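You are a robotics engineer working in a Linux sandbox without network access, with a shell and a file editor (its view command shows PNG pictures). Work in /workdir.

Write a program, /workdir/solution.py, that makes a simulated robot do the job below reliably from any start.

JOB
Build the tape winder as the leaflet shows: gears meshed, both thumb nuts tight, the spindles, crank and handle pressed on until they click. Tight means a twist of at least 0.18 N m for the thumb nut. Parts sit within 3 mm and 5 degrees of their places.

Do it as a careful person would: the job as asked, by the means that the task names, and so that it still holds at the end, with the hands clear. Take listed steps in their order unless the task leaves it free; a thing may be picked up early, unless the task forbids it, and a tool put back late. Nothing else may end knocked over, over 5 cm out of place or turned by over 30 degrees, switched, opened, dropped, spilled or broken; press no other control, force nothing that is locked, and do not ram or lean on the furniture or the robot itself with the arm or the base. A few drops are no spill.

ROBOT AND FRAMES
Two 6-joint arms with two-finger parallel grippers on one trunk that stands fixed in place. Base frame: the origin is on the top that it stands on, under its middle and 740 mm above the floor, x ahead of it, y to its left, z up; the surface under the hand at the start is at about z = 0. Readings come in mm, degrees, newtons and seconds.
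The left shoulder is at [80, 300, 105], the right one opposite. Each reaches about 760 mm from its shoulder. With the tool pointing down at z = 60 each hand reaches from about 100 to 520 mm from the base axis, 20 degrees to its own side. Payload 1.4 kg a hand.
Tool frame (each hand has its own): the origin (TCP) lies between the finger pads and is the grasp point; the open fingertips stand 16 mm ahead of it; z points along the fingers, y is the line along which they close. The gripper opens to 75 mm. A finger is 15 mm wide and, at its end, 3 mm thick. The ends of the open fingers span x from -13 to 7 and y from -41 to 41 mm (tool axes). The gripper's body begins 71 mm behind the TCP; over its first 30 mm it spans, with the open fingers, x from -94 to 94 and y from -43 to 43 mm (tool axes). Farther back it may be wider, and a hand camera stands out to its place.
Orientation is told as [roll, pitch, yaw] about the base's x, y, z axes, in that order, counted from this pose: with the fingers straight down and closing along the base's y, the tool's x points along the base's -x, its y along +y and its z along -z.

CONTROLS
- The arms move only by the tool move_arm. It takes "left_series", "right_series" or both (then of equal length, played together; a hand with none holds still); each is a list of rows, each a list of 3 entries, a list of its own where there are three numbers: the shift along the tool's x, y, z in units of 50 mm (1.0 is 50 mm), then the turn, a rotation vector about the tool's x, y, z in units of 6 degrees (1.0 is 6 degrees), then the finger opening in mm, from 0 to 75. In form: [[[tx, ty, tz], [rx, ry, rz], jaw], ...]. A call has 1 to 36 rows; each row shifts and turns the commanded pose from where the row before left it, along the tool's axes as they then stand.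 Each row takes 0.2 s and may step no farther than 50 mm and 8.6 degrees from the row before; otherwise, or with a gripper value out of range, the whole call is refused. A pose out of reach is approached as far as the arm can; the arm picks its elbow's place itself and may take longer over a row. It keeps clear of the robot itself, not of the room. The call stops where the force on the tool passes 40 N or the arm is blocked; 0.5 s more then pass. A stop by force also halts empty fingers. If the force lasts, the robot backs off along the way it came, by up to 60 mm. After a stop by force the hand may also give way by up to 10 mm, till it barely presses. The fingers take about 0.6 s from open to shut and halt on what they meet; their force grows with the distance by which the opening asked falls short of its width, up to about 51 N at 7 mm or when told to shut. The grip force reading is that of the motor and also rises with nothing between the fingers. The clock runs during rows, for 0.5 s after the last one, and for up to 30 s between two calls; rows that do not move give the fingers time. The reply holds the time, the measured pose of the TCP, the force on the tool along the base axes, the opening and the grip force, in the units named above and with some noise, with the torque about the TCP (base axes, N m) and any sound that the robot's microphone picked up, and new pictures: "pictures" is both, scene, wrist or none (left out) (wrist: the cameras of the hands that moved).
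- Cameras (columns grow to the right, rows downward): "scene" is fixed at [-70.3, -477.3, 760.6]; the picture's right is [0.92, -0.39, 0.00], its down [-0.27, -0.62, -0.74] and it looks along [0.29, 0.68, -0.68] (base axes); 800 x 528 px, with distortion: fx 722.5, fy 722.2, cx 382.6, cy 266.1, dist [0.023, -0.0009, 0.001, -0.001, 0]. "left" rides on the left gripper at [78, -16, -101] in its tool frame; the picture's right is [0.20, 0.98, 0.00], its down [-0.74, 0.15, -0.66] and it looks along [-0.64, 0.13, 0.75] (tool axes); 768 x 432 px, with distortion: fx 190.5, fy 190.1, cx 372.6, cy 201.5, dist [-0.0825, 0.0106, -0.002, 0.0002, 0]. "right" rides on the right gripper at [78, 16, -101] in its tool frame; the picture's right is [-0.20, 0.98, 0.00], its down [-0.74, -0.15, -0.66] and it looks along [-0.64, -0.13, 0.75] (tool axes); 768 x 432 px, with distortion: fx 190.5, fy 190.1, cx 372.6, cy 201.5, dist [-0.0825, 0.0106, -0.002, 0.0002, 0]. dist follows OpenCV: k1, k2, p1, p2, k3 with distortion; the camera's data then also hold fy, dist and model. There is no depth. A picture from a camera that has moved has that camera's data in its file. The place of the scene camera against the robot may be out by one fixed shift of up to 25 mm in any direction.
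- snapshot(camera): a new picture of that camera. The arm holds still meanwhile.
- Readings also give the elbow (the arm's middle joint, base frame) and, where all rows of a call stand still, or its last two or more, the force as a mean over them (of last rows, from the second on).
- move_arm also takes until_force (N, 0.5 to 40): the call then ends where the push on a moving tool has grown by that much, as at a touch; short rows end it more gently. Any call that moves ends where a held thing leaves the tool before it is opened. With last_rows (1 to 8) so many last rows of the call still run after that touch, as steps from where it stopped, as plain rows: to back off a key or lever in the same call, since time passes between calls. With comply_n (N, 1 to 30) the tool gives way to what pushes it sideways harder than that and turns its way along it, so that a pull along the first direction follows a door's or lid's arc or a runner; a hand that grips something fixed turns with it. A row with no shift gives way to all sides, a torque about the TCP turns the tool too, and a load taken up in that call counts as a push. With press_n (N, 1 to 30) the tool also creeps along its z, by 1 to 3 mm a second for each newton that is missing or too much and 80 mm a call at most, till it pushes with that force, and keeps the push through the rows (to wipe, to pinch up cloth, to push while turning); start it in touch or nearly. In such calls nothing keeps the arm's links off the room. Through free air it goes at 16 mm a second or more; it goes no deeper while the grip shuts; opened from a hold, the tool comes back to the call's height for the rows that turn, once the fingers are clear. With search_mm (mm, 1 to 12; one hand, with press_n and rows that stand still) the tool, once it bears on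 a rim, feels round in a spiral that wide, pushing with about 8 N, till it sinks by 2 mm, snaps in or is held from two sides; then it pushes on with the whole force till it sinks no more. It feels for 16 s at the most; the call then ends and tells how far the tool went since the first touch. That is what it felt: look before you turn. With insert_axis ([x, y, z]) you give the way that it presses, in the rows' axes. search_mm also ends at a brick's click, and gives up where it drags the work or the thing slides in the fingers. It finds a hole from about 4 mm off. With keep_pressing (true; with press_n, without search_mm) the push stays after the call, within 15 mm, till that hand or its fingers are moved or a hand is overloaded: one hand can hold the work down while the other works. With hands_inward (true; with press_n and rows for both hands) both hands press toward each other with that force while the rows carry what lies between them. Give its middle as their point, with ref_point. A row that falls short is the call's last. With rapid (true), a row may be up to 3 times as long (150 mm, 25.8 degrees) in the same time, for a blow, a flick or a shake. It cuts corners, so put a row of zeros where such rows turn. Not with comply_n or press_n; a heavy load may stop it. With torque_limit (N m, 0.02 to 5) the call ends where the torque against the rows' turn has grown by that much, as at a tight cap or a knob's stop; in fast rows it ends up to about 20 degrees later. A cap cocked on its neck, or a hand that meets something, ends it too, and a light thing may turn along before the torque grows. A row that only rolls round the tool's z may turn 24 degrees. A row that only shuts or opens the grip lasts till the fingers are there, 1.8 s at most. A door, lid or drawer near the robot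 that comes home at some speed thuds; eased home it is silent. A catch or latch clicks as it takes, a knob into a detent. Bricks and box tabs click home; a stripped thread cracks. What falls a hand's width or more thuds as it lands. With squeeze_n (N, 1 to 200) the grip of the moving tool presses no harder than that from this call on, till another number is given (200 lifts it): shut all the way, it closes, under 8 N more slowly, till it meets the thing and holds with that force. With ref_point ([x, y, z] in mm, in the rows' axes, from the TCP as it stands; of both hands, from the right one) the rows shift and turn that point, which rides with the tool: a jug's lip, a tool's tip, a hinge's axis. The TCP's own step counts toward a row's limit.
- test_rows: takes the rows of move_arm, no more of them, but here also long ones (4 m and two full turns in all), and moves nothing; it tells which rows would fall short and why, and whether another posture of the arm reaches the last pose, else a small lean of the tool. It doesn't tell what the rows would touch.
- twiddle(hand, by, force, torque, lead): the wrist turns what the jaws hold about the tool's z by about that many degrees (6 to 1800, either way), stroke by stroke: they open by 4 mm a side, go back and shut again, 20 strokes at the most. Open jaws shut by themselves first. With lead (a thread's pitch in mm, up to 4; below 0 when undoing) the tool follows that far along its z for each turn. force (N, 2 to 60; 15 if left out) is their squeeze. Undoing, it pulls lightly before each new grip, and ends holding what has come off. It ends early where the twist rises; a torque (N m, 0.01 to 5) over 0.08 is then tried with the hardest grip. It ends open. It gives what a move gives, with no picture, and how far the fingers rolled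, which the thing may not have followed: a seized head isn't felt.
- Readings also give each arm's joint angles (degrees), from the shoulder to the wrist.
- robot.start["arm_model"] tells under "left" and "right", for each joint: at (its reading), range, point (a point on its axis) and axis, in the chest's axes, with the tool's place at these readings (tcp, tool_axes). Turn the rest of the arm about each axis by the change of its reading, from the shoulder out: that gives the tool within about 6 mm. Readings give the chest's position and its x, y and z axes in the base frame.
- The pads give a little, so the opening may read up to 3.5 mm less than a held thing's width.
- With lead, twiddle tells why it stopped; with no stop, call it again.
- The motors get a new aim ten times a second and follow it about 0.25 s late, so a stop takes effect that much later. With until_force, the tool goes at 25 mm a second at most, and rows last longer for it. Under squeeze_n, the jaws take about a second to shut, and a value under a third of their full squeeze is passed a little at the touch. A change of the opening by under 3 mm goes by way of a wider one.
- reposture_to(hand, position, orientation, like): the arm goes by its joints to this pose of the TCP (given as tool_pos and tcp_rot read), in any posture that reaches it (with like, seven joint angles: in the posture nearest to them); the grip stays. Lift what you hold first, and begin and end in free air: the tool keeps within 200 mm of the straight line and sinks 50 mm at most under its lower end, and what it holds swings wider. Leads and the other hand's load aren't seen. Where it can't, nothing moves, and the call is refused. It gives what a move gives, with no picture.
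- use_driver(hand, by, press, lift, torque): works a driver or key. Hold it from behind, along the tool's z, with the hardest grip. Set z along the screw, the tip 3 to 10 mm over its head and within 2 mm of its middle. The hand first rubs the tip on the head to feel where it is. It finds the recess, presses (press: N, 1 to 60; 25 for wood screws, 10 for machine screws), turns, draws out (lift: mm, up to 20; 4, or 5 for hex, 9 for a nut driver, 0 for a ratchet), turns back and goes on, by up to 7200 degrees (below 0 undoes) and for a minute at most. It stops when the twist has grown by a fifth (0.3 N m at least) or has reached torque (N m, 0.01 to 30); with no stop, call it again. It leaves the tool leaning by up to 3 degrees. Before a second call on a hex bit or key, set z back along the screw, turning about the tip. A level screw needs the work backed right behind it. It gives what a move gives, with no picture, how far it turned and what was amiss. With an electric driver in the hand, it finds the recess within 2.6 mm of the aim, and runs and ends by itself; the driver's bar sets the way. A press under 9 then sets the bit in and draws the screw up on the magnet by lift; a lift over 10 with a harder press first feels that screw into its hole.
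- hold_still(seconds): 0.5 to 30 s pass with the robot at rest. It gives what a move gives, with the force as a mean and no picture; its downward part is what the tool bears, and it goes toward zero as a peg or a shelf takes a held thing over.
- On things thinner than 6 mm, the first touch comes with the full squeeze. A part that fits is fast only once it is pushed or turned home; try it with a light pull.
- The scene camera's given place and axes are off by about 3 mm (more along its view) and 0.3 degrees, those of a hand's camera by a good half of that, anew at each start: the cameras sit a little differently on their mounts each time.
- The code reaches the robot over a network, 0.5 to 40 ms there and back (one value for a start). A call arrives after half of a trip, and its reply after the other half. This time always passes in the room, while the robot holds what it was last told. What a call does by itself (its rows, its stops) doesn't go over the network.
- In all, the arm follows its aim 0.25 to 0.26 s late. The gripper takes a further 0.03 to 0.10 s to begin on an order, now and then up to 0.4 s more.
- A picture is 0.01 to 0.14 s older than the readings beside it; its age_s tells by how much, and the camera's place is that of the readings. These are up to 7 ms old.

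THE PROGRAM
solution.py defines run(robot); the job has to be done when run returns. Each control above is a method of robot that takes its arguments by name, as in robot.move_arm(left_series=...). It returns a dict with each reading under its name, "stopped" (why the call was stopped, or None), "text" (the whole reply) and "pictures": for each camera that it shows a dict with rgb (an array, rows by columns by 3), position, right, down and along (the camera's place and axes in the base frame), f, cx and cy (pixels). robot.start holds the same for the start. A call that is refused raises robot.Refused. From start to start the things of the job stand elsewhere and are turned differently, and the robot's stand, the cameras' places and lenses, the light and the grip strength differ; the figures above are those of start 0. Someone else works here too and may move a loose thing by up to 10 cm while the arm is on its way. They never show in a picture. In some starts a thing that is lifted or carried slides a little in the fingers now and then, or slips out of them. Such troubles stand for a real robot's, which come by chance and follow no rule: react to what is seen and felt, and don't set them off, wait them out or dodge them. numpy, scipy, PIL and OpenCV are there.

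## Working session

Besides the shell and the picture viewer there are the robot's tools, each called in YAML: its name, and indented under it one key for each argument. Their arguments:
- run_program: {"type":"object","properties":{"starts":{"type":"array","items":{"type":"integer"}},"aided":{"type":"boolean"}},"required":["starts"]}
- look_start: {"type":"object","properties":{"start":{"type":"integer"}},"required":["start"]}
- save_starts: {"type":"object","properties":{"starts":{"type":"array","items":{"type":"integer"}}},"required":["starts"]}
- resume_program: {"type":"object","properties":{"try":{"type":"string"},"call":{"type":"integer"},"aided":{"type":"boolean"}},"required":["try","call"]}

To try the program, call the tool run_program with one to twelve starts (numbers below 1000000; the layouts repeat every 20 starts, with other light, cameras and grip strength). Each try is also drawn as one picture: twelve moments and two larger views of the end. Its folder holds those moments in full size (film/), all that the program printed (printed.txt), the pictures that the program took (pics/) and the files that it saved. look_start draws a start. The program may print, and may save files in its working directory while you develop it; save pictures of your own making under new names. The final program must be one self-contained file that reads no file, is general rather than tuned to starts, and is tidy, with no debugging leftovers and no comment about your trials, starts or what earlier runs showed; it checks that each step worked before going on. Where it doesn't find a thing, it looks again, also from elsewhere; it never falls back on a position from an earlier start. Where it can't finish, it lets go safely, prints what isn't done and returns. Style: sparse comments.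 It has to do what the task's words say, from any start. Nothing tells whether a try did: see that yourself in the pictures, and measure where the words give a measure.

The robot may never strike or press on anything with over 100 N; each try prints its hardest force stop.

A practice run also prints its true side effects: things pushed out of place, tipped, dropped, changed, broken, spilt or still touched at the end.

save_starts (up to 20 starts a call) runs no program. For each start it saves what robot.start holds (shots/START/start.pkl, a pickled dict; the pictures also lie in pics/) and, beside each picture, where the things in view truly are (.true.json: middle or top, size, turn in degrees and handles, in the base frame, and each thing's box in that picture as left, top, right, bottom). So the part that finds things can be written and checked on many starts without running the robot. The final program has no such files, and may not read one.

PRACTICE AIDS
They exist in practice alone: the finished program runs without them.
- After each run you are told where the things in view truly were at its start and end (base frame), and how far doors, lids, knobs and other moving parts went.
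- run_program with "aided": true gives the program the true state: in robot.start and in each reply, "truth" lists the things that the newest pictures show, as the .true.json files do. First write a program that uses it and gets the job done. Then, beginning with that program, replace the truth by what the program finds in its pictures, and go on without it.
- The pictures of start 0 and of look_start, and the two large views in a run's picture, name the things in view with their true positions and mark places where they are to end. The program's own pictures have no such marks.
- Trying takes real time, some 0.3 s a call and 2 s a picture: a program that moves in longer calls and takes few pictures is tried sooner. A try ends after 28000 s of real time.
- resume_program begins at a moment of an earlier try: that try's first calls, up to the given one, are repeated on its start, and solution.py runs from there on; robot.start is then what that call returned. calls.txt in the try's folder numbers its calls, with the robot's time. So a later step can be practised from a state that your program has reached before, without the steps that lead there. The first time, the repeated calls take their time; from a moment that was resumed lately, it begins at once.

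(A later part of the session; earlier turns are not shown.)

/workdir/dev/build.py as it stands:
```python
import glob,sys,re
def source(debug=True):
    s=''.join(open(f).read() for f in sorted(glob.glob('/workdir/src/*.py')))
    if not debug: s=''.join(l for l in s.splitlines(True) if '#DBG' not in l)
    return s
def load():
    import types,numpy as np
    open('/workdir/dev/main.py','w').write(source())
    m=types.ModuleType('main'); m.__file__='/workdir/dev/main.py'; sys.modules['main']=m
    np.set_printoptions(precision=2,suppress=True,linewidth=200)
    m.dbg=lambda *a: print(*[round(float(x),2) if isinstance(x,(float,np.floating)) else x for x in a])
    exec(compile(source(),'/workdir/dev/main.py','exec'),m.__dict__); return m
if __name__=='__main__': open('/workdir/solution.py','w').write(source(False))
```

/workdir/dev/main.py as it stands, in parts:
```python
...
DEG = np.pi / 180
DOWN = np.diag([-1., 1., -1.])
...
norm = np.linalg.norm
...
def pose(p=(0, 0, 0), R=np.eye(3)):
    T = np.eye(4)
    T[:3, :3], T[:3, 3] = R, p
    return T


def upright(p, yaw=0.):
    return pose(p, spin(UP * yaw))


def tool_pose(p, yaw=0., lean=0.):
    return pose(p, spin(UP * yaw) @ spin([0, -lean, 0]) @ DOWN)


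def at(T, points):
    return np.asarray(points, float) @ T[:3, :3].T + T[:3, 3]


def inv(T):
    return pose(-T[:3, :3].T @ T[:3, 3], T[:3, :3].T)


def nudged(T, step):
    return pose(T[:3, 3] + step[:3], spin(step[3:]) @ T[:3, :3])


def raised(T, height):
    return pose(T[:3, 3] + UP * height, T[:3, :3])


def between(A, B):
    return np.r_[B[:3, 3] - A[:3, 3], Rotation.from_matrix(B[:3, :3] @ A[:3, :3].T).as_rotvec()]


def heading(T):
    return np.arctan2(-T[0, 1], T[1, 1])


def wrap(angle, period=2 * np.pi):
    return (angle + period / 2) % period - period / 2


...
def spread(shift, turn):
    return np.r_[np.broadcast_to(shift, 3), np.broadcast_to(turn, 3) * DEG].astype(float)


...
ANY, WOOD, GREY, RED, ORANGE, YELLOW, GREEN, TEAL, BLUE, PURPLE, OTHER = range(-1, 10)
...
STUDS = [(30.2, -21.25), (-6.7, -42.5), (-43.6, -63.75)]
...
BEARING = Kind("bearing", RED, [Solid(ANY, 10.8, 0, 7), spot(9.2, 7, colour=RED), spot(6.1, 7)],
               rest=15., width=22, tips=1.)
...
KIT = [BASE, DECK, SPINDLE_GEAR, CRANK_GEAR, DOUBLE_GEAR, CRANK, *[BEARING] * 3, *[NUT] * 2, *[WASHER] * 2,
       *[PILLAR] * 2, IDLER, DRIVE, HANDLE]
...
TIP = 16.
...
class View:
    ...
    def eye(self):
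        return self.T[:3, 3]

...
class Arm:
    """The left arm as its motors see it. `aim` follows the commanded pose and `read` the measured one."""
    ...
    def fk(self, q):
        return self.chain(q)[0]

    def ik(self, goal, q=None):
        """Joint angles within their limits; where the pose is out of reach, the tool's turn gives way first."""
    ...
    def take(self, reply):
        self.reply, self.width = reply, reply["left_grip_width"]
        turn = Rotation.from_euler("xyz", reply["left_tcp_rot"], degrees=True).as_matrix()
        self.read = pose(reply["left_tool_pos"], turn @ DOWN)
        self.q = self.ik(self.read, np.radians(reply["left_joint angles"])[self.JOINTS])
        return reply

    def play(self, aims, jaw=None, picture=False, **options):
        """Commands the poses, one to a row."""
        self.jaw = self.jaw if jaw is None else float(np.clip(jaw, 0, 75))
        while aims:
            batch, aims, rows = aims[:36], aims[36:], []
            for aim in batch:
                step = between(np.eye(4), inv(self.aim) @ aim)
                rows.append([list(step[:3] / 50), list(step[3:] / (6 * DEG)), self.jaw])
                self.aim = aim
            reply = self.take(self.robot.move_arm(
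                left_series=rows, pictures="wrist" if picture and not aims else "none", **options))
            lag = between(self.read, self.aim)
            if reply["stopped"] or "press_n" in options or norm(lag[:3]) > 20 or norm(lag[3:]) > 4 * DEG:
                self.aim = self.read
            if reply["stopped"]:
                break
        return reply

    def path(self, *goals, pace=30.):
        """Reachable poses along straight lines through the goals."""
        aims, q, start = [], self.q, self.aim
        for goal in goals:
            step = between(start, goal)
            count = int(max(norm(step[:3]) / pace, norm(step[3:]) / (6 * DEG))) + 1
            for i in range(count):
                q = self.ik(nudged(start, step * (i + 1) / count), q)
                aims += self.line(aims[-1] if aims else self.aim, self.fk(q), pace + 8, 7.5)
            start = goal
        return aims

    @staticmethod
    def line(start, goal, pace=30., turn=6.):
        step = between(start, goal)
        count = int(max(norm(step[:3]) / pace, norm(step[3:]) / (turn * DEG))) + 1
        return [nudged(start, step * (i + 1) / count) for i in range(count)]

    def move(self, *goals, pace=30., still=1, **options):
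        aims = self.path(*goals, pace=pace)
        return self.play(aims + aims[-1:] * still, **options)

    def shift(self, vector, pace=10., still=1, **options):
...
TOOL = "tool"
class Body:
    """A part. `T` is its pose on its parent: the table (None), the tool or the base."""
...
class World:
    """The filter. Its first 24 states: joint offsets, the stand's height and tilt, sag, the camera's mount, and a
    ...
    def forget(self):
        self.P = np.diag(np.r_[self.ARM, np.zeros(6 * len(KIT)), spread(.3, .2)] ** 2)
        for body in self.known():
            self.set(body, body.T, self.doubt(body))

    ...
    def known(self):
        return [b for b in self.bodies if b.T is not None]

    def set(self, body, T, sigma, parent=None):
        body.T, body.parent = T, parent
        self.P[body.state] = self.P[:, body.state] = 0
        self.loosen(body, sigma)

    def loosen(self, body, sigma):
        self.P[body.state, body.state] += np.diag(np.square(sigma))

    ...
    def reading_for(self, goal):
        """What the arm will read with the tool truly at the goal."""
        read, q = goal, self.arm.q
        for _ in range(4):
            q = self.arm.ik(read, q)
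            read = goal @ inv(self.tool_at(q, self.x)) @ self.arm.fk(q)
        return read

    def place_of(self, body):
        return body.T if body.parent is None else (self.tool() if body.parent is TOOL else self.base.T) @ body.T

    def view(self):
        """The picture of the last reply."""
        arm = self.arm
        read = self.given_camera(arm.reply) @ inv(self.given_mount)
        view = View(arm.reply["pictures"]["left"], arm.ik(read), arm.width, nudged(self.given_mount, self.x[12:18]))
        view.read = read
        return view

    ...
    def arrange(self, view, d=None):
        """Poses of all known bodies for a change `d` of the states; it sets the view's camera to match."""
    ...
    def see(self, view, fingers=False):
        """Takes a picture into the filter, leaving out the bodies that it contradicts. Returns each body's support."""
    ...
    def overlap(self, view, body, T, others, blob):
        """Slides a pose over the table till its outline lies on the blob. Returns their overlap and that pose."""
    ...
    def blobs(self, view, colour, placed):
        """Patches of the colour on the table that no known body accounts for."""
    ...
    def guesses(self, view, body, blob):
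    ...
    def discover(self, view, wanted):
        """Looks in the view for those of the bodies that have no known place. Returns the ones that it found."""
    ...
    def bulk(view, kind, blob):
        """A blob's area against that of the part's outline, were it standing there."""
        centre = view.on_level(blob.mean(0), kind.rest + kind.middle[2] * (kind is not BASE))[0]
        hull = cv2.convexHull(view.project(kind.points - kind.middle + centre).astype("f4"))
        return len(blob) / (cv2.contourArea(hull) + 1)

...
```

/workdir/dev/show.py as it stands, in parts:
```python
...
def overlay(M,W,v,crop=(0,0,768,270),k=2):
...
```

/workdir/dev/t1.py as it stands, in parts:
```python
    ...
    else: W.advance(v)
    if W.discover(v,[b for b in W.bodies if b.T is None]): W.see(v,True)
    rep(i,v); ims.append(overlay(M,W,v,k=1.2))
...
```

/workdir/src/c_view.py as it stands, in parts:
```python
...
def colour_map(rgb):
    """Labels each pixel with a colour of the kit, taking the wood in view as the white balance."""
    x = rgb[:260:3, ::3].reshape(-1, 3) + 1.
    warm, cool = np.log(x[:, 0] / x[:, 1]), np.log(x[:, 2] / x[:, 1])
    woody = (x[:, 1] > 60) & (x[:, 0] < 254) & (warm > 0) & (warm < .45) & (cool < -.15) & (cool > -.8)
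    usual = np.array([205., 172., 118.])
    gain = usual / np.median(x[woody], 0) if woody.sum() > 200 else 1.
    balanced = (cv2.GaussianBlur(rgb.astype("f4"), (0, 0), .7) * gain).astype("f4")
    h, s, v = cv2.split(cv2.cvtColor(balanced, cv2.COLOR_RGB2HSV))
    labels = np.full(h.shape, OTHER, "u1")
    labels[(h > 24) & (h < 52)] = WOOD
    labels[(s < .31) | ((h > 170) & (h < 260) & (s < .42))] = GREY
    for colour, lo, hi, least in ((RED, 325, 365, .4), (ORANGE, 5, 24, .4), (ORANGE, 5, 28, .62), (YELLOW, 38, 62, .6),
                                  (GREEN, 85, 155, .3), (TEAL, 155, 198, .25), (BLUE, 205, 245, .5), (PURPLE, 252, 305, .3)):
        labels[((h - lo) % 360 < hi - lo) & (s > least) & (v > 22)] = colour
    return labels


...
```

View /tmp/m.png

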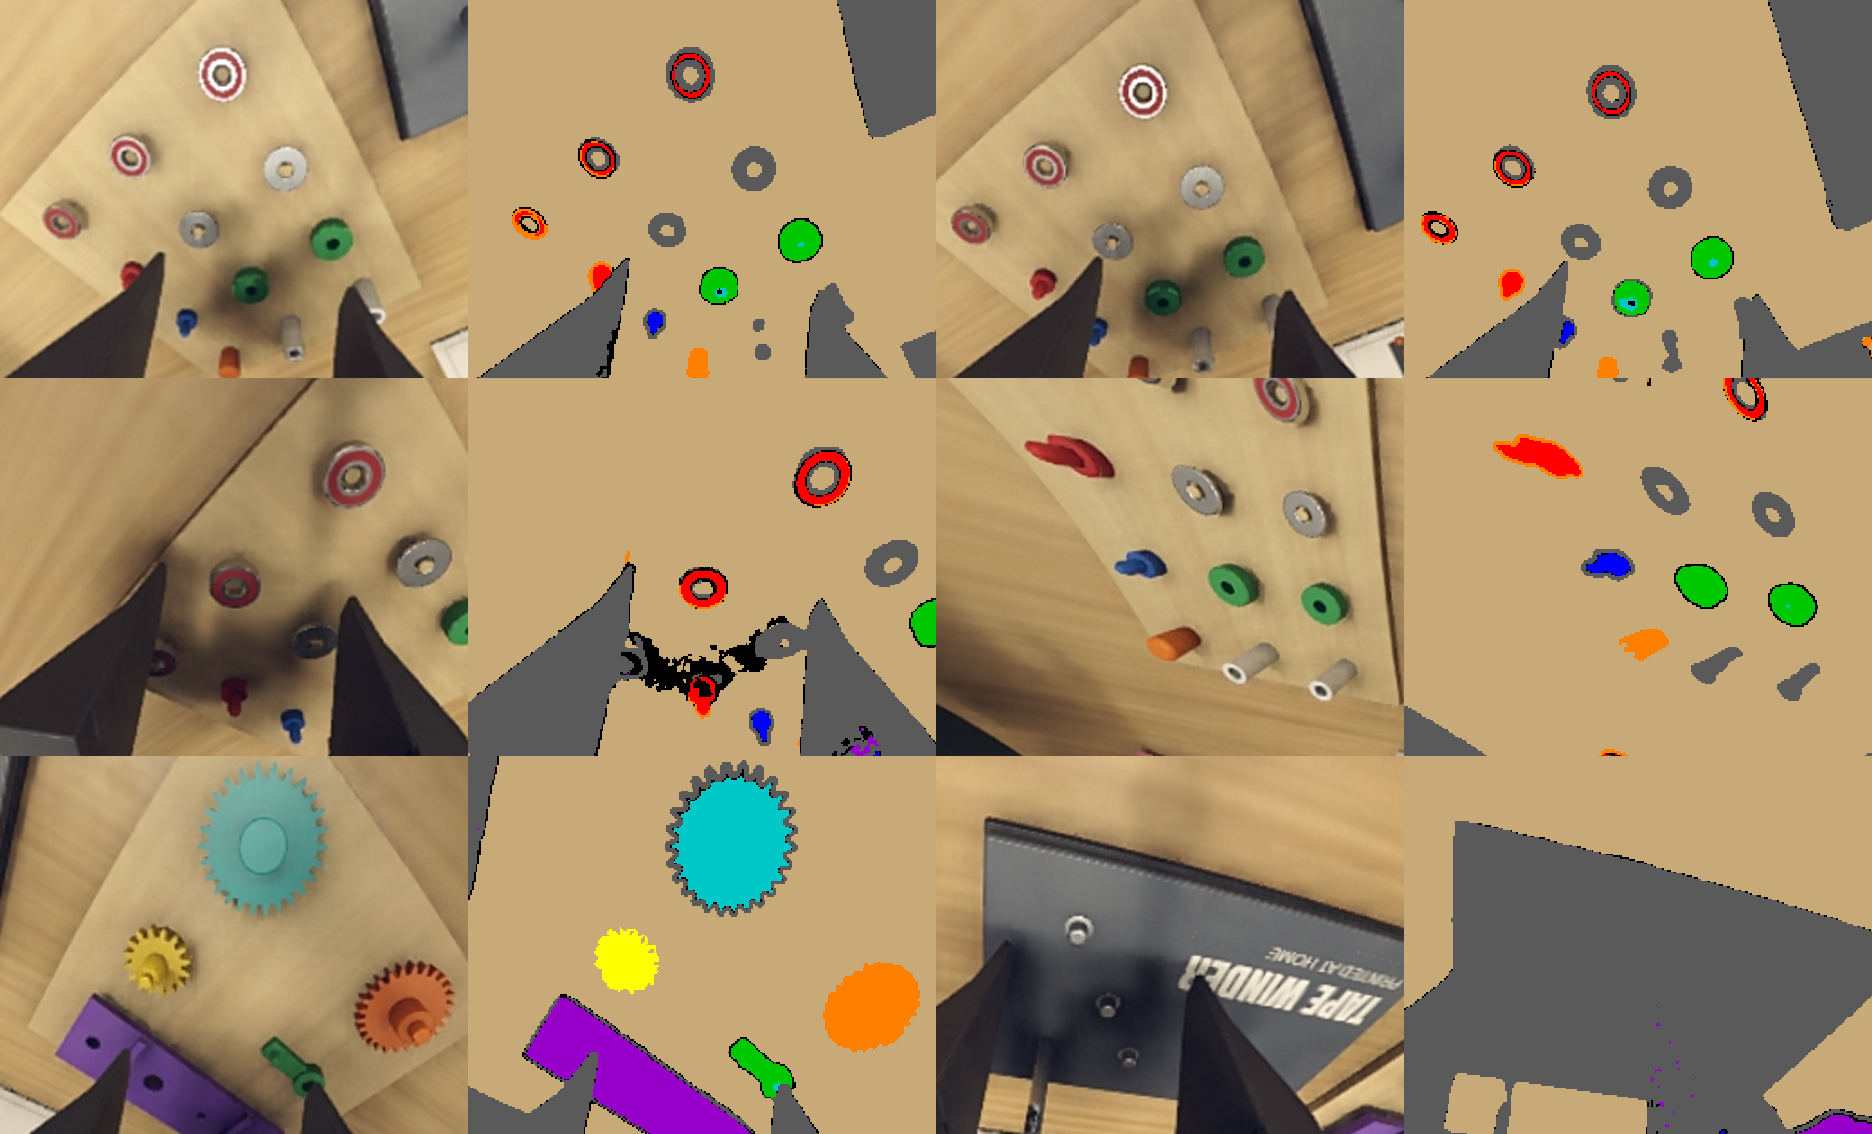

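```bash
cd /workdir; python3 - <<'E'
import sys,pickle,time; sys.path.insert(0,'/workdir/dev')
import build; M=build.load(); from main import *
class R: pass
L=pickle.load(open(f'/workdir/runs/004_start4/log.pkl','rb')); r=R(); r.start=L[0]
A=Arm(r); W=World(A)
for i in (1,19):
  A.take(L[i]); v=W.view(); W.arrange(v)
  for c in (RED,BLUE):
    for blob in W.blobs(v,c,{}):
        print(i,c,len(blob),blob.mean(0),[(k.name,round(W.bulk(v,k,blob),2),[round(W.overlap(v,Body(k,99),T,{},blob)[0],2) for T in W.guesses(v,Body(k,99),blob)]) for k in set(KIT) if k.colour==c])
E
```

```text
1 2 29 [152.76  61.97] [('bearing', 0.06, [np.float64(0.06)]), ('drive spindle', 0.07, [np.float64(0.07)])]
1 2 34 [210.09  68.41] [('bearing', 0.07, [np.float64(0.05)]), ('drive spindle', 0.1, [np.float64(0.1)])]
1 2 25 [164.72  75.08] [('bearing', 0.06, [np.float64(0.06)]), ('drive spindle', 0.07, [np.float64(0.06)])]
1 2 32 [220.47  80.38] [('bearing', 0.07, [np.float64(0.02)]), ('drive spindle', 0.11, [np.float64(0.08)])]
1 2 142 [139.95 112.11] [('bearing', 0.43, [np.float64(0.31)]), ('drive spindle', 0.48, [np.float64(0.55)])]
1 2 166 [173.04 233.78] [('bearing', 1.95, [np.float64(0.02)]), ('drive spindle', 1.8, [np.float64(0.24)])]
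1 2 424 [198.83 243.59] [('bearing', 5.5, [np.float64(0.0)]), ('drive spindle', 5.12, [np.float64(0.05)])]
1 7 86 [163.21 150.06] [('idler spindle', 0.41, [np.float64(0.46)])]
19 2 129 [353.6   61.64] [('bearing', 0.21, [np.float64(0.55)]), ('drive spindle', 0.4, [np.float64(0.18)])]
19 2 97 [301.66 106.77] [('bearing', 0.21, [np.float64(0.56)]), ('drive spindle', 0.35, [np.float64(0.23)])]
19 2 26 [258.92 139.19] [('bearing', 0.07, [np.float64(0.05)]), ('drive spindle', 0.1, [np.float64(0.1)])]
19 2 54 [301.96 170.91] [('bearing', 0.2, [np.float64(0.79)]), ('drive spindle', 0.27, [np.float64(0.69)])]
19 7 70 [333.24 197.9 ] [('idler spindle', 0.44, [np.float64(0.47)])]
```

```bash
cd /workdir; python3 - <<'E'
import re
p='src/c_view.py'; s=open(p).read()
old=s[s.index("    for colour, lo, hi, least in ((RED"):s.index("    return labels")]
new='''    for colour, lo, hi, least in ((RED, 320, 375, .3), (ORANGE, 15, 24, .45), (ORANGE, 8, 28, .62), (YELLOW, 38, 62, .58),
                                  (GREEN, 85, 155, .3), (TEAL, 155, 198, .25), (BLUE, 205, 245, .5), (PURPLE, 252, 305, .3)):
        labels[((h - lo) % 360 < hi - lo) & (s > least) & (v > 30)] = colour
    cross = cv2.getStructuringElement(cv2.MORPH_CROSS, (3, 3))
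    for colour, fringe in ((RED, (ORANGE, OTHER)), (GREEN, (OTHER,)), (TEAL, (GREY, OTHER)), (BLUE, (GREY, OTHER)), (PURPLE, (OTHER,))):
        labels[(cv2.dilate((labels == colour).astype("u1"), cross) > 0) & np.isin(labels, fringe)] = colour
'''
s=s.replace(old,new); open(p,'w').write(s)
p='dev/t1.py'; s=open(p).read()
s=s.replace("if W.discover(v,[b for b in W.bodies if b.T is None]): W.see(v,True)","keep=getattr(v,'found',0)\n    if W.discover(v,[b for b in W.bodies if b.T is None]): W.see(v,True)\n    else: v.found=keep")
open(p,'w').write(s)
E
python3 dev/t1.py 004_start4 2>&1 | tail -n +14 | sed 's/np.float32//g'
```

```text
found drive spindle 0.84 [ 300.52 -107.12    9.  ] 0.08 [(0.81)]
found bearing 0.76 [ 247.47 -115.12   15.  ] 0.24 [(0.64)]
found bearing 0.68 [243.67 -50.94  15.  ] 0.71 [(0.51)]
found bearing 0.66 [239.92  15.96  15.  ] 0.33 [(0.64)]
found idler spindle 0.64 [351.49 -98.39   9.  ] 0.17 [(0.76)]
1 res 0.17 nu [-0.05  0.   -0.04] [ 0.   -0.03  0.  ] bear0.2/0.0 idle0.7/0.8 hand0.7/0.8
19 res 0.28 nu [ 0.11 -0.23 -0.23] [-0.09 -0.03  0.04] 
5 res 0.18 nu [-0.37 -0.24 -0.05] [-0.05  0.02  0.03] pill0.7/1.0 idle0.6/0.8
9 res 0.19 nu [-0.42  0.15  0.11] [ 0.01  0.11 -0.06] spin0.6/0.9
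38 res 0.17 nu [ 0.13 -0.01  0.07] [-0.08  0.01 -0.15] 
11 res 0.23 nu [-0.64  0.16  0.27] [-0.11  0.06  0.06] spin0.6/0.9
6.440042734146118 []
0 res 0.17 nu [-0.27  0.07  0.11] [-0.05  0.02  0.02] idle0.7/0.7 hand0.7/0.8
0 res 0.29 nu [-0.02 -0.04  0.02] [-0.    0.02  0.06] 
0 res 0.18 nu [-0.19 -0.16 -0.02] [0.02 0.02 0.05] pill0.7/1.0 idle0.6/0.8
0 res 0.18 nu [-0.15 -0.02  0.16] [ 0.01  0.06 -0.07] spin0.6/0.9
0 res 0.18 nu [ 0.13 -0.1   0.15] [-0.06  0.04 -0.16] 
0 res 0.23 nu [-0.5  -0.    0.32] [-0.11  0.07  0.06] spin0.6/0.9
[ 0.1   0.27  0.94 -3.25  1.13 -2.44] 5.57903806096344 [-0.08 -0.57  0.29 -0.48  0.28] [-0.06 -0.21 -0.06] [-0.07 -0.39 -0.06] [-0.32  0.22 -0.13]
```

View /tmp/m.png

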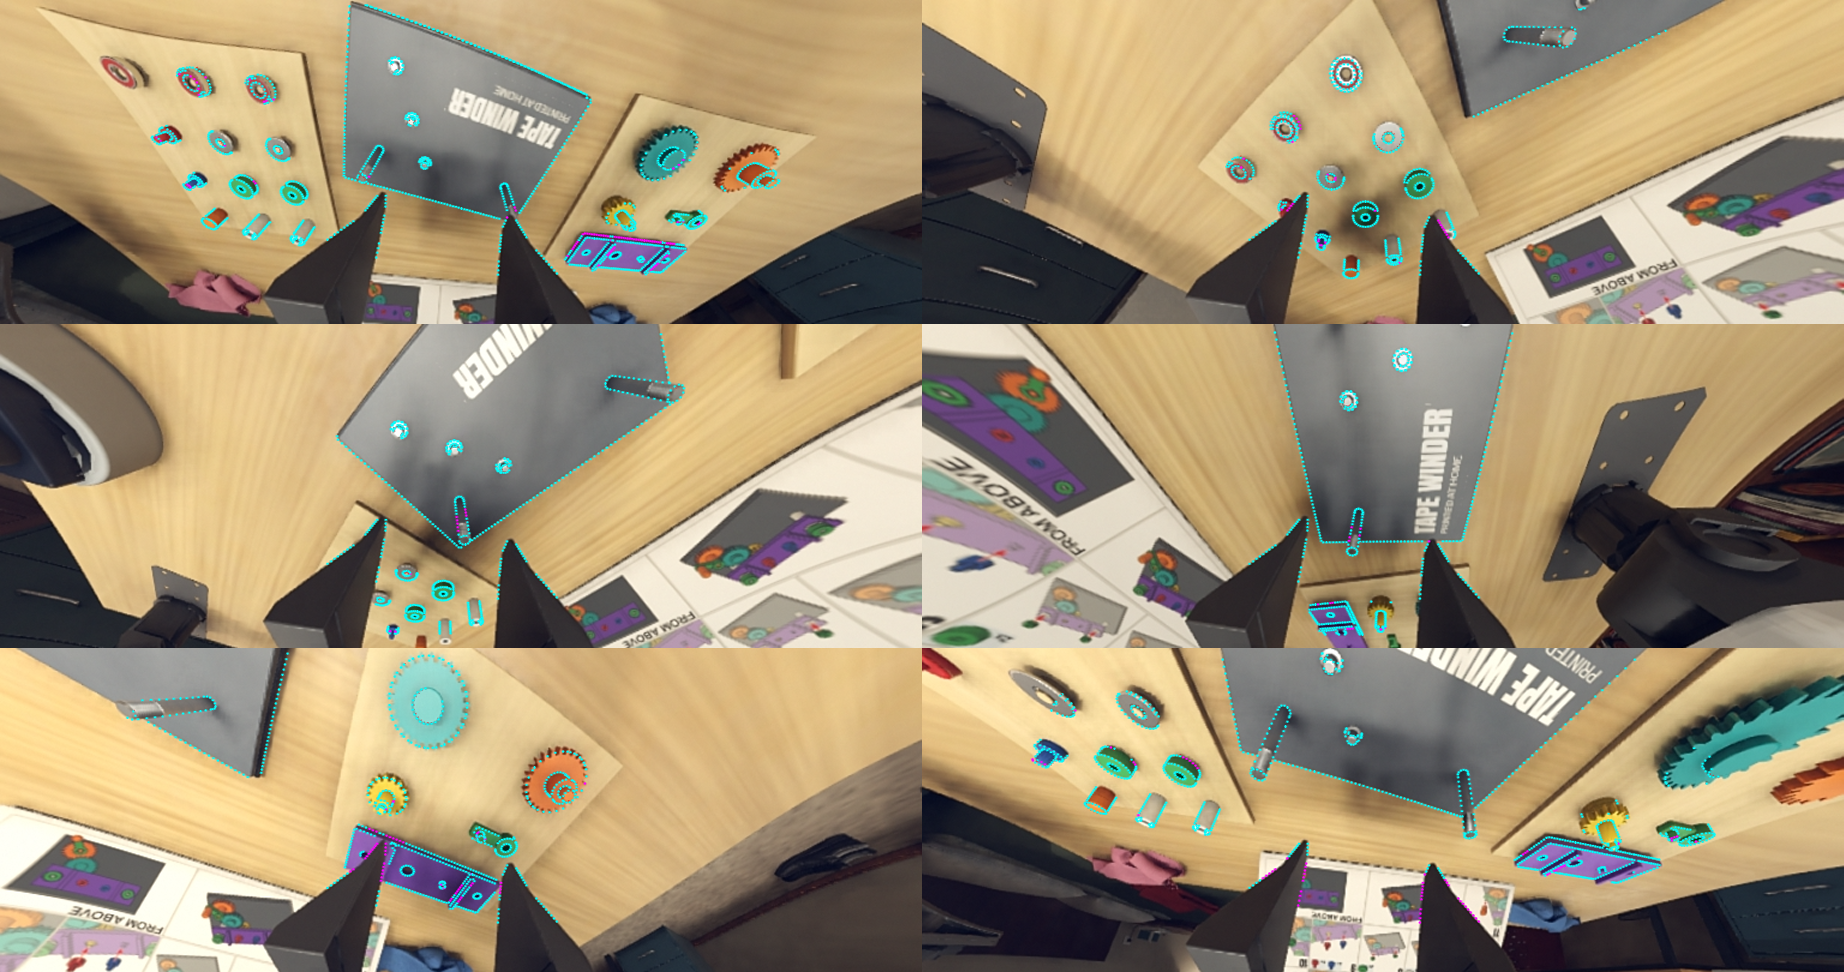

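```bash
cd /workdir; python3 dev/t1.py 004_start4 all 2>&1 | tail -n 49 | sed 's/np.float32//g' | cut -c1-150 | awk 'NR%2==1'
```

```text
2 res 0.23 nu [-0.39 -0.57 -0.09] [-0.07  0.01 -0.19] spin0.7/0.8 hand0.7/0.7
4 res 0.21 nu [ 0.21  0.1  -0.29] [-0.03 -0.08  0.12] spin0.7/0.9 idle0.6/0.7
6 res 0.28 nu [-0.21 -0.29  0.05] [0.04 0.05 0.16] bear0.0/0.0 bear0.6/0.5
8 res 0.23 nu [-0.26 -0.3  -0.1 ] [ 0.04  0.02 -0.24] spin0.5/0.0
10 res 0.25 nu [ 0.15  0.14 -0.03] [ 0.   -0.09  0.05] spin0.6/1.0
12 res 0.24 nu [-0.4   0.28  0.21] [-0.04  0.02  0.05] spin0.7/0.0 bear0.7/0.9 idle0.6/0.7 hand0.7/0.7
14 res 0.22 nu [-0.18  0.09 -0.12] [ 0.    0.12 -0.  ] spin0.7/1.0 idle0.7/0.7 hand0.7/0.9
16 res 0.26 nu [-0.05 -0.23 -0.4 ] [-0.07  0.06 -0.18] spin0.6/1.0
18 res 0.19 nu [-0.31 -0.14 -0.3 ] [ 0.03 -0.09 -0.16] spin0.7/0.9 idle0.7/0.8
20 res 0.28 nu [ 0.6  -0.19  0.09] [ 0.01 -0.07  0.11] pill0.7/1.0
22 res 0.29 nu [ 0.39 -0.4  -0.48] [ 0.04 -0.05  0.03] bear1.0/0.3 idle0.6/1.0
24 res 0.36 nu [-0.43 -1.02 -0.06] [-0.08 -0.04 -0.12] 
26 res 0.28 nu [-0.11  0.42 -0.49] [ 0.12  0.   -0.1 ] hand0.5/0.6
28 res 0.42 nu [-1.15 -0.38 -0.22] [ 0.09  0.04 -0.13] pill0.7/0.4
30 res 0.31 nu [ 0.65 -0.46 -0.11] [-0.08 -0.05  0.11] bear0.7/0.9
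32 res 0.26 nu [-0.59 -1.    0.09] [-0.05  0.06 -0.2 ] spin0.6/1.0 bear0.5/0.8
34 res 0.33 nu [-0.16  0.08 -0.18] [-0.02  0.05 -0.  ] hand0.6/0.5
36 res 0.24 nu [-0.25  0.05  0.09] [0.04 0.05 0.04] 
38 res 0.22 nu [0.19 0.34 0.58] [-0.1  -0.06 -0.1 ] 
40 res 0.22 nu [-0.17  1.08  0.44] [-0.08  0.    0.16] spin0.6/0.8
42 res 0.21 nu [-0.17  0.09  0.33] [-0.06  0.01  0.03] 
44 res 0.28 nu [-0.17  0.72  0.27] [ 0.04 -0.04  0.23] spin0.6/0.8 cran0.6/0.0
46 res 0.31 nu [-0.09  0.27  0.23] [-0.02  0.03 -0.16] base0.9/0.0 spin0.2/0.0
48 res 0.25 nu [-0.1  -0.68 -0.06] [-0.07  0.08 -0.09] 
[ 0.24  0.28  0.49 -3.34  1.37 -2.37] 5.338342196889682 [-0.05 -0.45  0.29 -0.18  1.  ] [-0.07  0.17 -0.66] [ 0.05 -0.32 -0.13] [-0.29  0.45 -0.43] 36
```

```bash
cd /workdir; python3 - <<'E'
p='src/d_arm.py'; s=open(p).read()
s=s[:s.index("    def play(self")]+'''    def play(self, aims, jaw=None, picture=False, **options):
        """Commands the poses, one to a row."""
        self.jaw = self.jaw if jaw is None else float(np.clip(jaw, 0, 75))
        while aims:
            batch, aims, rows = aims[:36], aims[36:], []
            for aim in batch:
                step = between(np.eye(4), inv(self.aim) @ aim)
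                rows.append([(step[:3] / 50).tolist(), (step[3:] / (6 * DEG)).tolist(), self.jaw])
                self.aim = aim
            reply = self.take(self.robot.move_arm(
                left_series=rows, pictures="wrist" if picture and not aims else "none", **options))
            if reply["stopped"] or "press_n" in options:
                self.aim = self.read
                break
        return reply

    def wait(self, rows=1, **options):
        return self.play([self.aim] * rows, **options)

    def follow(self, angles, still=1, touching=False, **options):
        """Runs through the joint angles, leading each joint by as much as friction holds it back."""
        aims, last, lead = [self.aim], self.q, 0
        for q in angles:
            if q is not last:
                lead = self.LAG * np.clip((q - last) / (.1 * DEG), -1, 1)
            aims += line(aims[-1], self.fk(q + lead), 45, 8)
            last = q
        reply = self.play(aims[1:] + aims[-1:] * still, **options)
        if not (touching or reply["stopped"]):
            self.aim = self.fk(self.q + lead)
        return reply

    def route(self, *goals, pace=30.):
        """Joint angles along straight lines through the goals."""
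        angles, start = [self.q], self.read
        for goal in goals:
            for T in line(start, goal, pace):
                angles.append(self.ik(T, angles[-1]))
            start = goal
        return angles[1:]

    def glide(self, goal, pace=5., **options):
        """A short straight move that first takes up the slack."""
        angles = self.route(goal, pace=pace)
        return self.follow([self.q + np.clip(angles[0] - self.q, -.1 * DEG, .1 * DEG)] + angles, **options)

    def settle(self, goal, before=(), **options):
        """Comes down on the goal with every joint turning the same way each time, so that a repeat cancels its error."""
        q = self.ik(goal, before[-1] if before else None)
        above = self.ik(raised(goal, 10), q)
        way = np.where(np.abs(above - q) > .2 * DEG, np.sign(above - q), [1, 1, 1, 1, -1, 1])
        wide = np.clip(above + way * .9 * DEG, *self.limits + np.array([[-2], [2]]) * DEG)
        return self.follow([*before, wide, wide, above, above, (above + q) / 2, q], still=2, **options)
'''
open(p,'w').write(s)
p='src/a_geo.py'; s=open(p).read()
s=s.replace('''def heading(T):''','''def line(start, goal, pace=30., turn=6.):
    step = between(start, goal)
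    count = int(max(norm(step[:3]) / pace, norm(step[3:]) / (turn * DEG))) + 1
    return [nudged(start, step * (i + 1) / count) for i in range(count)]


def heading(T):''')
open(p,'w').write(s)
E
cat > src/f_job.py <<'E'


# ---------------------------------------------------------------- the job

OVERHEAD = 98.
LOOKOUTS = [(270, 190, 140, 0, 0), (300, 30, 120, -45, 0), (290, 170, 120, -80, 0), (290, 200, 120, 70, 0),
            (300, 450, 120, 25, 0), (320, 150, 120, -10, 20)]


def clearance(tool, jaw, points):
    """Roughly the least distance from the points to the fingers and the gripper's body."""
    x, y, z = at(inv(tool), points).T
    y = np.abs(y) - jaw / 2
    thick, back = np.interp(z, [-55, -10, 16], [26, 7, 3]), np.interp(z, [-45, -10, 2, 16], [-45, -25, -17, -5.5])
    fingers = np.max([x - 7, back - x, -y, y - thick, z - TIP], 0)
    housing = np.max([np.abs(x) - 94, y + jaw / 2 - 50, z + 66], 0)
    return min(fingers.min(), housing.min() - 4)


class Builder:
    def __init__(self, robot):
        self.robot, self.arm = robot, Arm(robot)
        self.world = World(self.arm)
        self.held = None

    def look(self, fingers=False):
        view = self.world.view()
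        self.world.see(view, fingers)
        dbg_view(self, view)  #DBG
        return view

    def over(self, goal):
        """The pose above the goal at which the hand and its load clear everything on the table."""
        points = [[7, 0, TIP], [-5.5, 0, TIP]]
        if self.held:
            points = np.vstack([points, at(self.held.T, self.held.kind.points)])
        return raised(goal, max(0, OVERHEAD - at(goal, points)[:, 2].min()))

    def way_to(self, goal):
        """Joint angles that lead up, across and down to just above the goal."""
        here = self.world.tool()
        stops = [raised(goal, 14)]
        if norm((goal - here)[:2, 3]) > 12 or norm(between(here, goal)[3:]) > 10 * DEG:
            stops = [self.over(here), self.over(stops[0])] + stops
        return self.arm.route(*map(self.world.reading_for, stops))

    def hover(self, goal, **options):
        return self.arm.settle(self.world.reading_for(goal), self.way_to(goal), **options)

    def align(self, goal, within=.35):
        """Brings the tool to rest at the goal, closely across and roughly in height."""
        read = self.world.reading_for(goal)
        for _ in range(4):
            self.arm.settle(read)
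            error = between(self.arm.read, read)
            dbg("  align", error[:3], error[3:] / DEG)  #DBG
            if norm(error[:2]) < within and abs(error[2]) < 1.5 and norm(error[3:]) < .4 * DEG:
                break

    def lower(self, height, **options):
        """Goes straight down (or up) till the tool is at the height."""
        tool = self.world.tool()
        return self.arm.glide(self.world.reading_for(raised(tool, height - tool[2, 3])), **options)

    def survey(self):
        world, views = self.world, []
        for x, y, z, yaw, lean in LOOKOUTS:
            self.arm.follow(self.arm.route(tool_pose((x, y, z), yaw * DEG, lean * DEG)), still=2, picture=True)
            views.append(self.look(True))
            if world.discover(views[-1], [b for b in world.bodies if b.T is None]):
                world.see(views[-1], True)
        world.forget()
        for view in views:
            world.see(view, True)
        dbg("cal", world.x[:6] / DEG, world.x[6], world.x[7:12] / DEG, world.x[12:15], world.x[15:18] / DEG, world.fingers.T[:3, 3])  #DBG

    def obstacles(self, but):
        return np.vstack([at(self.world.place_of(b), b.kind.points) for b in self.world.known() if b is not but])

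    def cost(self, tool, jaw, points):
        """How awkward a tool pose is: out of reach, close to things, or far round from the arm's own direction."""
        arm = self.arm
        read = self.world.reading_for(tool)
        q = arm.ik(read)
        miss = between(arm.fk(q), read)
        margin = min((q - arm.limits[0]).min(), (arm.limits[1] - q).min()) / DEG
        return (100 * (norm(miss[:3]) > .2 or norm(miss[3:]) > .3 * DEG) + 3 * max(0, 5 - margin) + 3 * max(0, 1 - (q[2] - 12 * DEG))
                + max(0, 9 - clearance(tool, jaw, points)) ** 2 / 2 + abs(q[5]) / DEG / 30)

    def grip_on(self, body, T, yaw, lean):
        """The tool's pose for holding the body, which stands at T."""
        tool = tool_pose((0, 0, 0), yaw, lean)
        tip = tool[:3, :3] @ [.5, 0, TIP]
        tool[:3, 3] = at(T, [0, 0, body.kind.tips + 6.5 * np.sin(lean)]) - tip
        return tool

    def radial(self, T):
        out = T[:2, 3] - self.arm.pivots[0, :2]
        return np.arctan2(out[1], out[0])

    def choose_grip(self, body):
        points, jaw = self.obstacles(body), body.kind.width + 14
        yaws = self.radial(body.T) + np.arange(-60, 61, 20) * DEG
        best = None
        for lean in np.arange(0, 33, 4) * DEG:
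            for yaw in yaws:
                cost = self.cost(self.grip_on(body, body.T, yaw, lean), jaw, points) + lean / DEG / 2
                best = min(best or (cost, yaw, lean), (cost, yaw, lean))
            if best[0] < lean / DEG / 2 + 3:
                break
        dbg("grip", body.kind.name, best[0], best[1] / DEG, best[2] / DEG)  #DBG
        return best[1:]

    def pick(self, body):
        world, arm, kind = self.world, self.arm, body.kind
        yaw, lean = self.choose_grip(body)
        rise = kind.height - kind.tips + 5
        self.hover(raised(self.grip_on(body, body.T, yaw, lean), rise), jaw=kind.width + 14, picture=True)
        world.loosen(body, spread((1, 1, .1), 0))
        self.look()
        grip = self.grip_on(body, body.T, yaw, lean)
        self.align(raised(grip, rise), .6)
        self.lower(grip[2, 3] + .5)
        dbg("  at grip", between(world.tool(), grip)[:3])  #DBG
        if world.tool()[2, 3] > grip[2, 3] + .6:
            self.lower(grip[2, 3])
            dbg("  at grip", between(world.tool(), grip)[:3])  #DBG
        arm.wait(2, jaw=0, picture=True)
        world.loosen(body, spread((1, 1, .2), (.5, .5, 0)))
        self.look()
        world.set(body, inv(world.tool()) @ body.T, spread((.3, .2, .3), (.5, 1, .5)), TOOL)
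        self.held = body
        dbg("  held", arm.width, arm.reply["left_grasp_force"], body.T[:3, 3])  #DBG
        self.lower(world.tool()[2, 3] + 14)

    def choose_yaw(self, body, seat):
        points = self.obstacles(body)
        goal = self.world.base.T @ seat
        options = []
        for yaw in self.radial(goal) + np.arange(-80, 81, 10) * DEG:
            tool = upright(goal[:3, 3]) @ inv(body.T)
            turn = wrap(yaw - heading(tool))
            tool = upright(goal[:3, 3], turn) @ inv(body.T)
            options.append((self.cost(tool, body.kind.width + 9, points), turn - heading(self.world.base.T)))
        dbg("yaw", min(options)[0])  #DBG
        return upright(seat[:3, 3], min(options)[1])

    def present(self, body, seat, entry):
        """Holds the body just over where it goes on."""
        world = self.world

        def goal():
            return raised(world.base.T @ seat, entry - seat[2, 3] + 4) @ inv(body.T)

        self.hover(goal(), picture=True)
        world.loosen(body, spread((.5, .1, 1), (.3, 2, .3)))
        world.loosen(world.base, spread((.5, .5, 0), (0, 0, .3)))
        self.look()
        dbg("  in hand", self.arm.width, body.T[:3, 3], between(body.T, pose(R=DOWN))[3:] / DEG)  #DBG
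        self.align(goal())
        self.arm.wait(picture=True)
        self.look()
        dbg("  over", self.off(body, seat))  #DBG

    def off(self, body, seat):
        return between(seat, inv(self.world.base.T) @ self.world.place_of(body)) / spread(1, 1)

    def release(self, body, seat):
        world = self.world
        self.arm.wait(2, jaw=body.kind.width + 9)
        self.held = None
        world.set(body, seat, spread((.3, .3, 2), (1, 1, 0)), world.base)
        self.lower(world.tool()[2, 3] + max(25, body.kind.height - body.kind.tips + 12), still=2, picture=True)
        self.look()
        dbg("  left at", self.off(body, seat))  #DBG
E
cat > dev/harness.py <<'E'
import sys,os,pickle,time,json,traceback,cv2,numpy as np
sys.path.insert(0,'/workdir/dev')
import build; from show import overlay
M=build.load()
class Spy:
    def __init__(s,robot,n0=0):
        s._r=robot; s.start=robot.start; s.Refused=robot.Refused; s.n=n0; s.f=open('calls.pkl','ab'); s.loud=False
    def __getattr__(s,name):
        f=getattr(s._r,name)
        def call(**kw):
            r=f(**kw); s.n+=1
            pickle.dump((s.n,name,kw,{k:v for k,v in r.items() if k!='pictures'},{c:{k:(v if k!='rgb' else cv2.imencode('.png',v)[1]) for k,v in p.items()} for c,p in r.get('pictures',{}).items()}),s.f); s.f.flush()
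            extra=[l for l in r['text'].split('\n') if not l.startswith(('time','left_','right_','chest','left joints','right joints'))]
            if r['stopped'] or extra or s.loud: M.dbg(f'   [{s.n} t={r["time"]}]',name,{k:v for k,v in kw.items() if 'series' not in k and k!='pictures'},r['stopped'],'|'.join(extra)[:300],r['left_force'])
            return r
        return call
def setup(robot,ck=None):
    log=open('log.txt','a'); S={'n':0}
    def dbg(*a): print(*[round(float(x),2) if isinstance(x,(float,np.floating)) else x for x in a],file=log,flush=True)
    def dbg_view(b,v):
        os.makedirs('ov',exist_ok=True); cv2.imwrite(f'ov/{spy.n:03d}.jpg',overlay(M,b.world,v),[1,92])
        low=' '.join(f'{o.kind.name[:5]}{o.index}:{s:.1f}/{v.agreement.get(o,0):.1f}' for o,s in v.supports.items() if s is not None and (s<.5 or v.agreement.get(o,1)<.3))
        dbg(f'   pic{spy.n} nu',b.world.x[18:21],low)
    M.dbg,M.dbg_view=dbg,dbg_view
    if ck:
        st=pickle.load(open(ck,'rb')); spy=Spy(robot,st['n']); now=robot.start; spy.start=st['start']; b=M.Builder(spy); restore(b,st); b.arm.take(now)
    else:
        spy=Spy(robot); pickle.dump(robot.start,open('start.pkl','wb')); b=M.Builder(spy)
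    def dbg_mark(name):
        os.makedirs('ck',exist_ok=True); pickle.dump(state(b),open(f'ck/{spy.n:03d}.pkl','wb')); dbg(f'== {name} call {spy.n} t={b.arm.reply["time"]} real={time.time()-t0:.0f}')
    t0=time.time(); M.dbg_mark=dbg_mark
    return b
def enc(v): return ('B',v.index) if isinstance(v,M.Body) else ('L',[enc(x) for x in v]) if isinstance(v,list) else ('D',[(enc(k),enc(x)) for k,x in v.items()]) if isinstance(v,dict) else ('V',v)
def dec(e,B): return B[e[1]] if e[0]=='B' else [dec(x,B) for x in e[1]] if e[0]=='L' else {dec(k,B):dec(x,B) for k,x in e[1]} if e[0]=='D' else (M.TOOL if isinstance(e[1],str) and e[1]=='tool' else e[1])
def state(b):
    w=b.world; f=lambda o,skip:{k:enc(v) for k,v in o.__dict__.items() if k not in skip}
    st={k:v for k,v in b.robot.start.items()}; st['pictures']={'left':{k:v for k,v in st['pictures']['left'].items() if k!='rgb'}}
    return dict(n=b.robot.n,start=st,b=f(b,('robot','arm','world')),w=f(w,('arm','bodies')),a=f(b.arm,('robot','reply')),B=[f(o,('kind',)) for o in w.bodies+[w.fingers]])
def restore(b,st):
    B=b.world.bodies+[b.world.fingers]
    for o,d in [(b,st['b']),(b.world,st['w']),(b.arm,st['a'])]+list(zip(B,st['B'])):
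        for k,e in d.items(): setattr(o,k,dec(e,B))
def calls(run):
    f=open(f'/workdir/runs/{run}/calls.pkl','rb'); out={}
    while True:
        try: n,name,kw,r,p=pickle.load(f)
        except EOFError: return out
        r['pictures']={c:{k:(v if k!='rgb' else cv2.imdecode(v,1)) for k,v in q.items()} for c,q in p.items()}; out[n]=(name,kw,r)
E
cat > solution.py <<'E'
import sys; sys.path.insert(0,'/workdir/dev')
from harness import *
from main import *
def run(robot):
    b=setup(robot); dbg=M.dbg; w=b.world; a=b.arm
    b.survey(); M.dbg_mark('survey')
    for o in w.bodies: dbg(o.kind.name,None if o.T is None else (o.T[:3,3],round(heading(o.T)/DEG,1)))
    B=sorted([o for o in w.bodies if o.kind is BEARING],key=lambda o:-o.T[1,3])
    for k,o in enumerate(B):
        b.pick(o); M.dbg_mark('picked')
        seat=b.choose_yaw(o,pose([*STUDS[k],17]))
        b.present(o,seat,23.2); M.dbg_mark('over')
        if k==0:
            for i in range(3): a.take(b.robot.hold_still(seconds=2)); dbg('creep',b.off(o,seat))
        if k<2:
            z=w.tool()[2,3]
            for i in range(5):
                a.glide(raised(a.read,-3.5),touching=True); dbg('down',b.off(o,seat),a.reply['left_force'])
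        b.robot.loud=True
        a.wait(8,press_n=8); dbg('press',b.off(o,seat))
        a.wait(5,press_n=20,picture=True); dbg('press',b.off(o,seat)); b.look(); dbg('seen',b.off(o,seat),o.T[:3,3])
        b.robot.loud=False
        b.release(o,seat); M.dbg_mark('placed')
E
```

```text
(no output)
```

run_program:
  starts: [0]

```text
start 0: the program ran to its end; ended at 160 s after 61 calls; force stops 0; side effects: none; picture: runs/005_start0/film.png
truly, at the start (base frame, mm): winder base middle [305.0, 200.0, 38.0], turned -90.0 degrees; ball bearing middle [239.0, 17.0, 19.0], turned -90.0 degrees; ball bearing middle [239.0, -45.0, 19.0], turned -90.0 degrees; ball bearing middle [239.0, -107.0, 19.0], turned -90.0 degrees; crank gear middle [265.0, 532.0, 28.0], turned -98.0 degrees; double gear middle [247.0, 414.0, 23.0], turned -98.0 degrees; spindle gear middle [319.0, 398.0, 32.0], turned -98.0 degrees; cassette deck middle [397.0, 452.0, 26.0], turned -98.0 degrees; pillar middle [401.0, 17.0, 26.0], turned -90.0 degrees; washer middle [293.0, 17.0, 19.0], turned -90.0 degrees; pillar middle [401.0, -45.0, 26.0], turned -90.0 degrees; washer middle [293.0, -45.0, 19.0], turned -90.0 degrees; thumb nut middle [347.0, 17.0, 16.0], turned -90.0 degrees; thumb nut middle [347.0, -45.0, 16.0], turned -90.0 degrees; drive spindle middle [293.0, -107.0, 20.0], turned -90.0 degrees; idler spindle middle [347.0, -107.0, 20.0], turned -90.0 degrees
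truly, at the end (base frame, mm): winder base middle [305.0, 200.0, 38.0], turned -90.0 degrees; ball bearing middle [335.0, 179.0, 21.0], turned -41.0 degrees; ball bearing middle [298.0, 158.0, 21.0], turned -59.0 degrees; ball bearing middle [261.0, 136.0, 21.0], turned -63.0 degrees; crank gear middle [265.0, 532.0, 28.0], turned -98.0 degrees; double gear middle [247.0, 414.0, 23.0], turned -98.0 degrees; spindle gear middle [319.0, 398.0, 32.0], turned -98.0 degrees; cassette deck middle [397.0, 452.0, 26.0], turned -98.0 degrees; pillar middle [401.0, 17.0, 26.0], turned -90.0 degrees; washer middle [293.0, 17.0, 19.0], turned -90.0 degrees; pillar middle [401.0, -45.0, 26.0], turned -90.0 degrees; washer middle [293.0, -45.0, 19.0], turned -90.0 degrees; thumb nut middle [347.0, 17.0, 16.0], turned -90.0 degrees; thumb nut middle [347.0, -45.0, 16.0], turned -90.0 degrees; drive spindle middle [293.0, -107.0, 20.0], turned -90.0 degrees; idler spindle middle [347.0, -107.0, 20.0], turned -90.0 degrees
```

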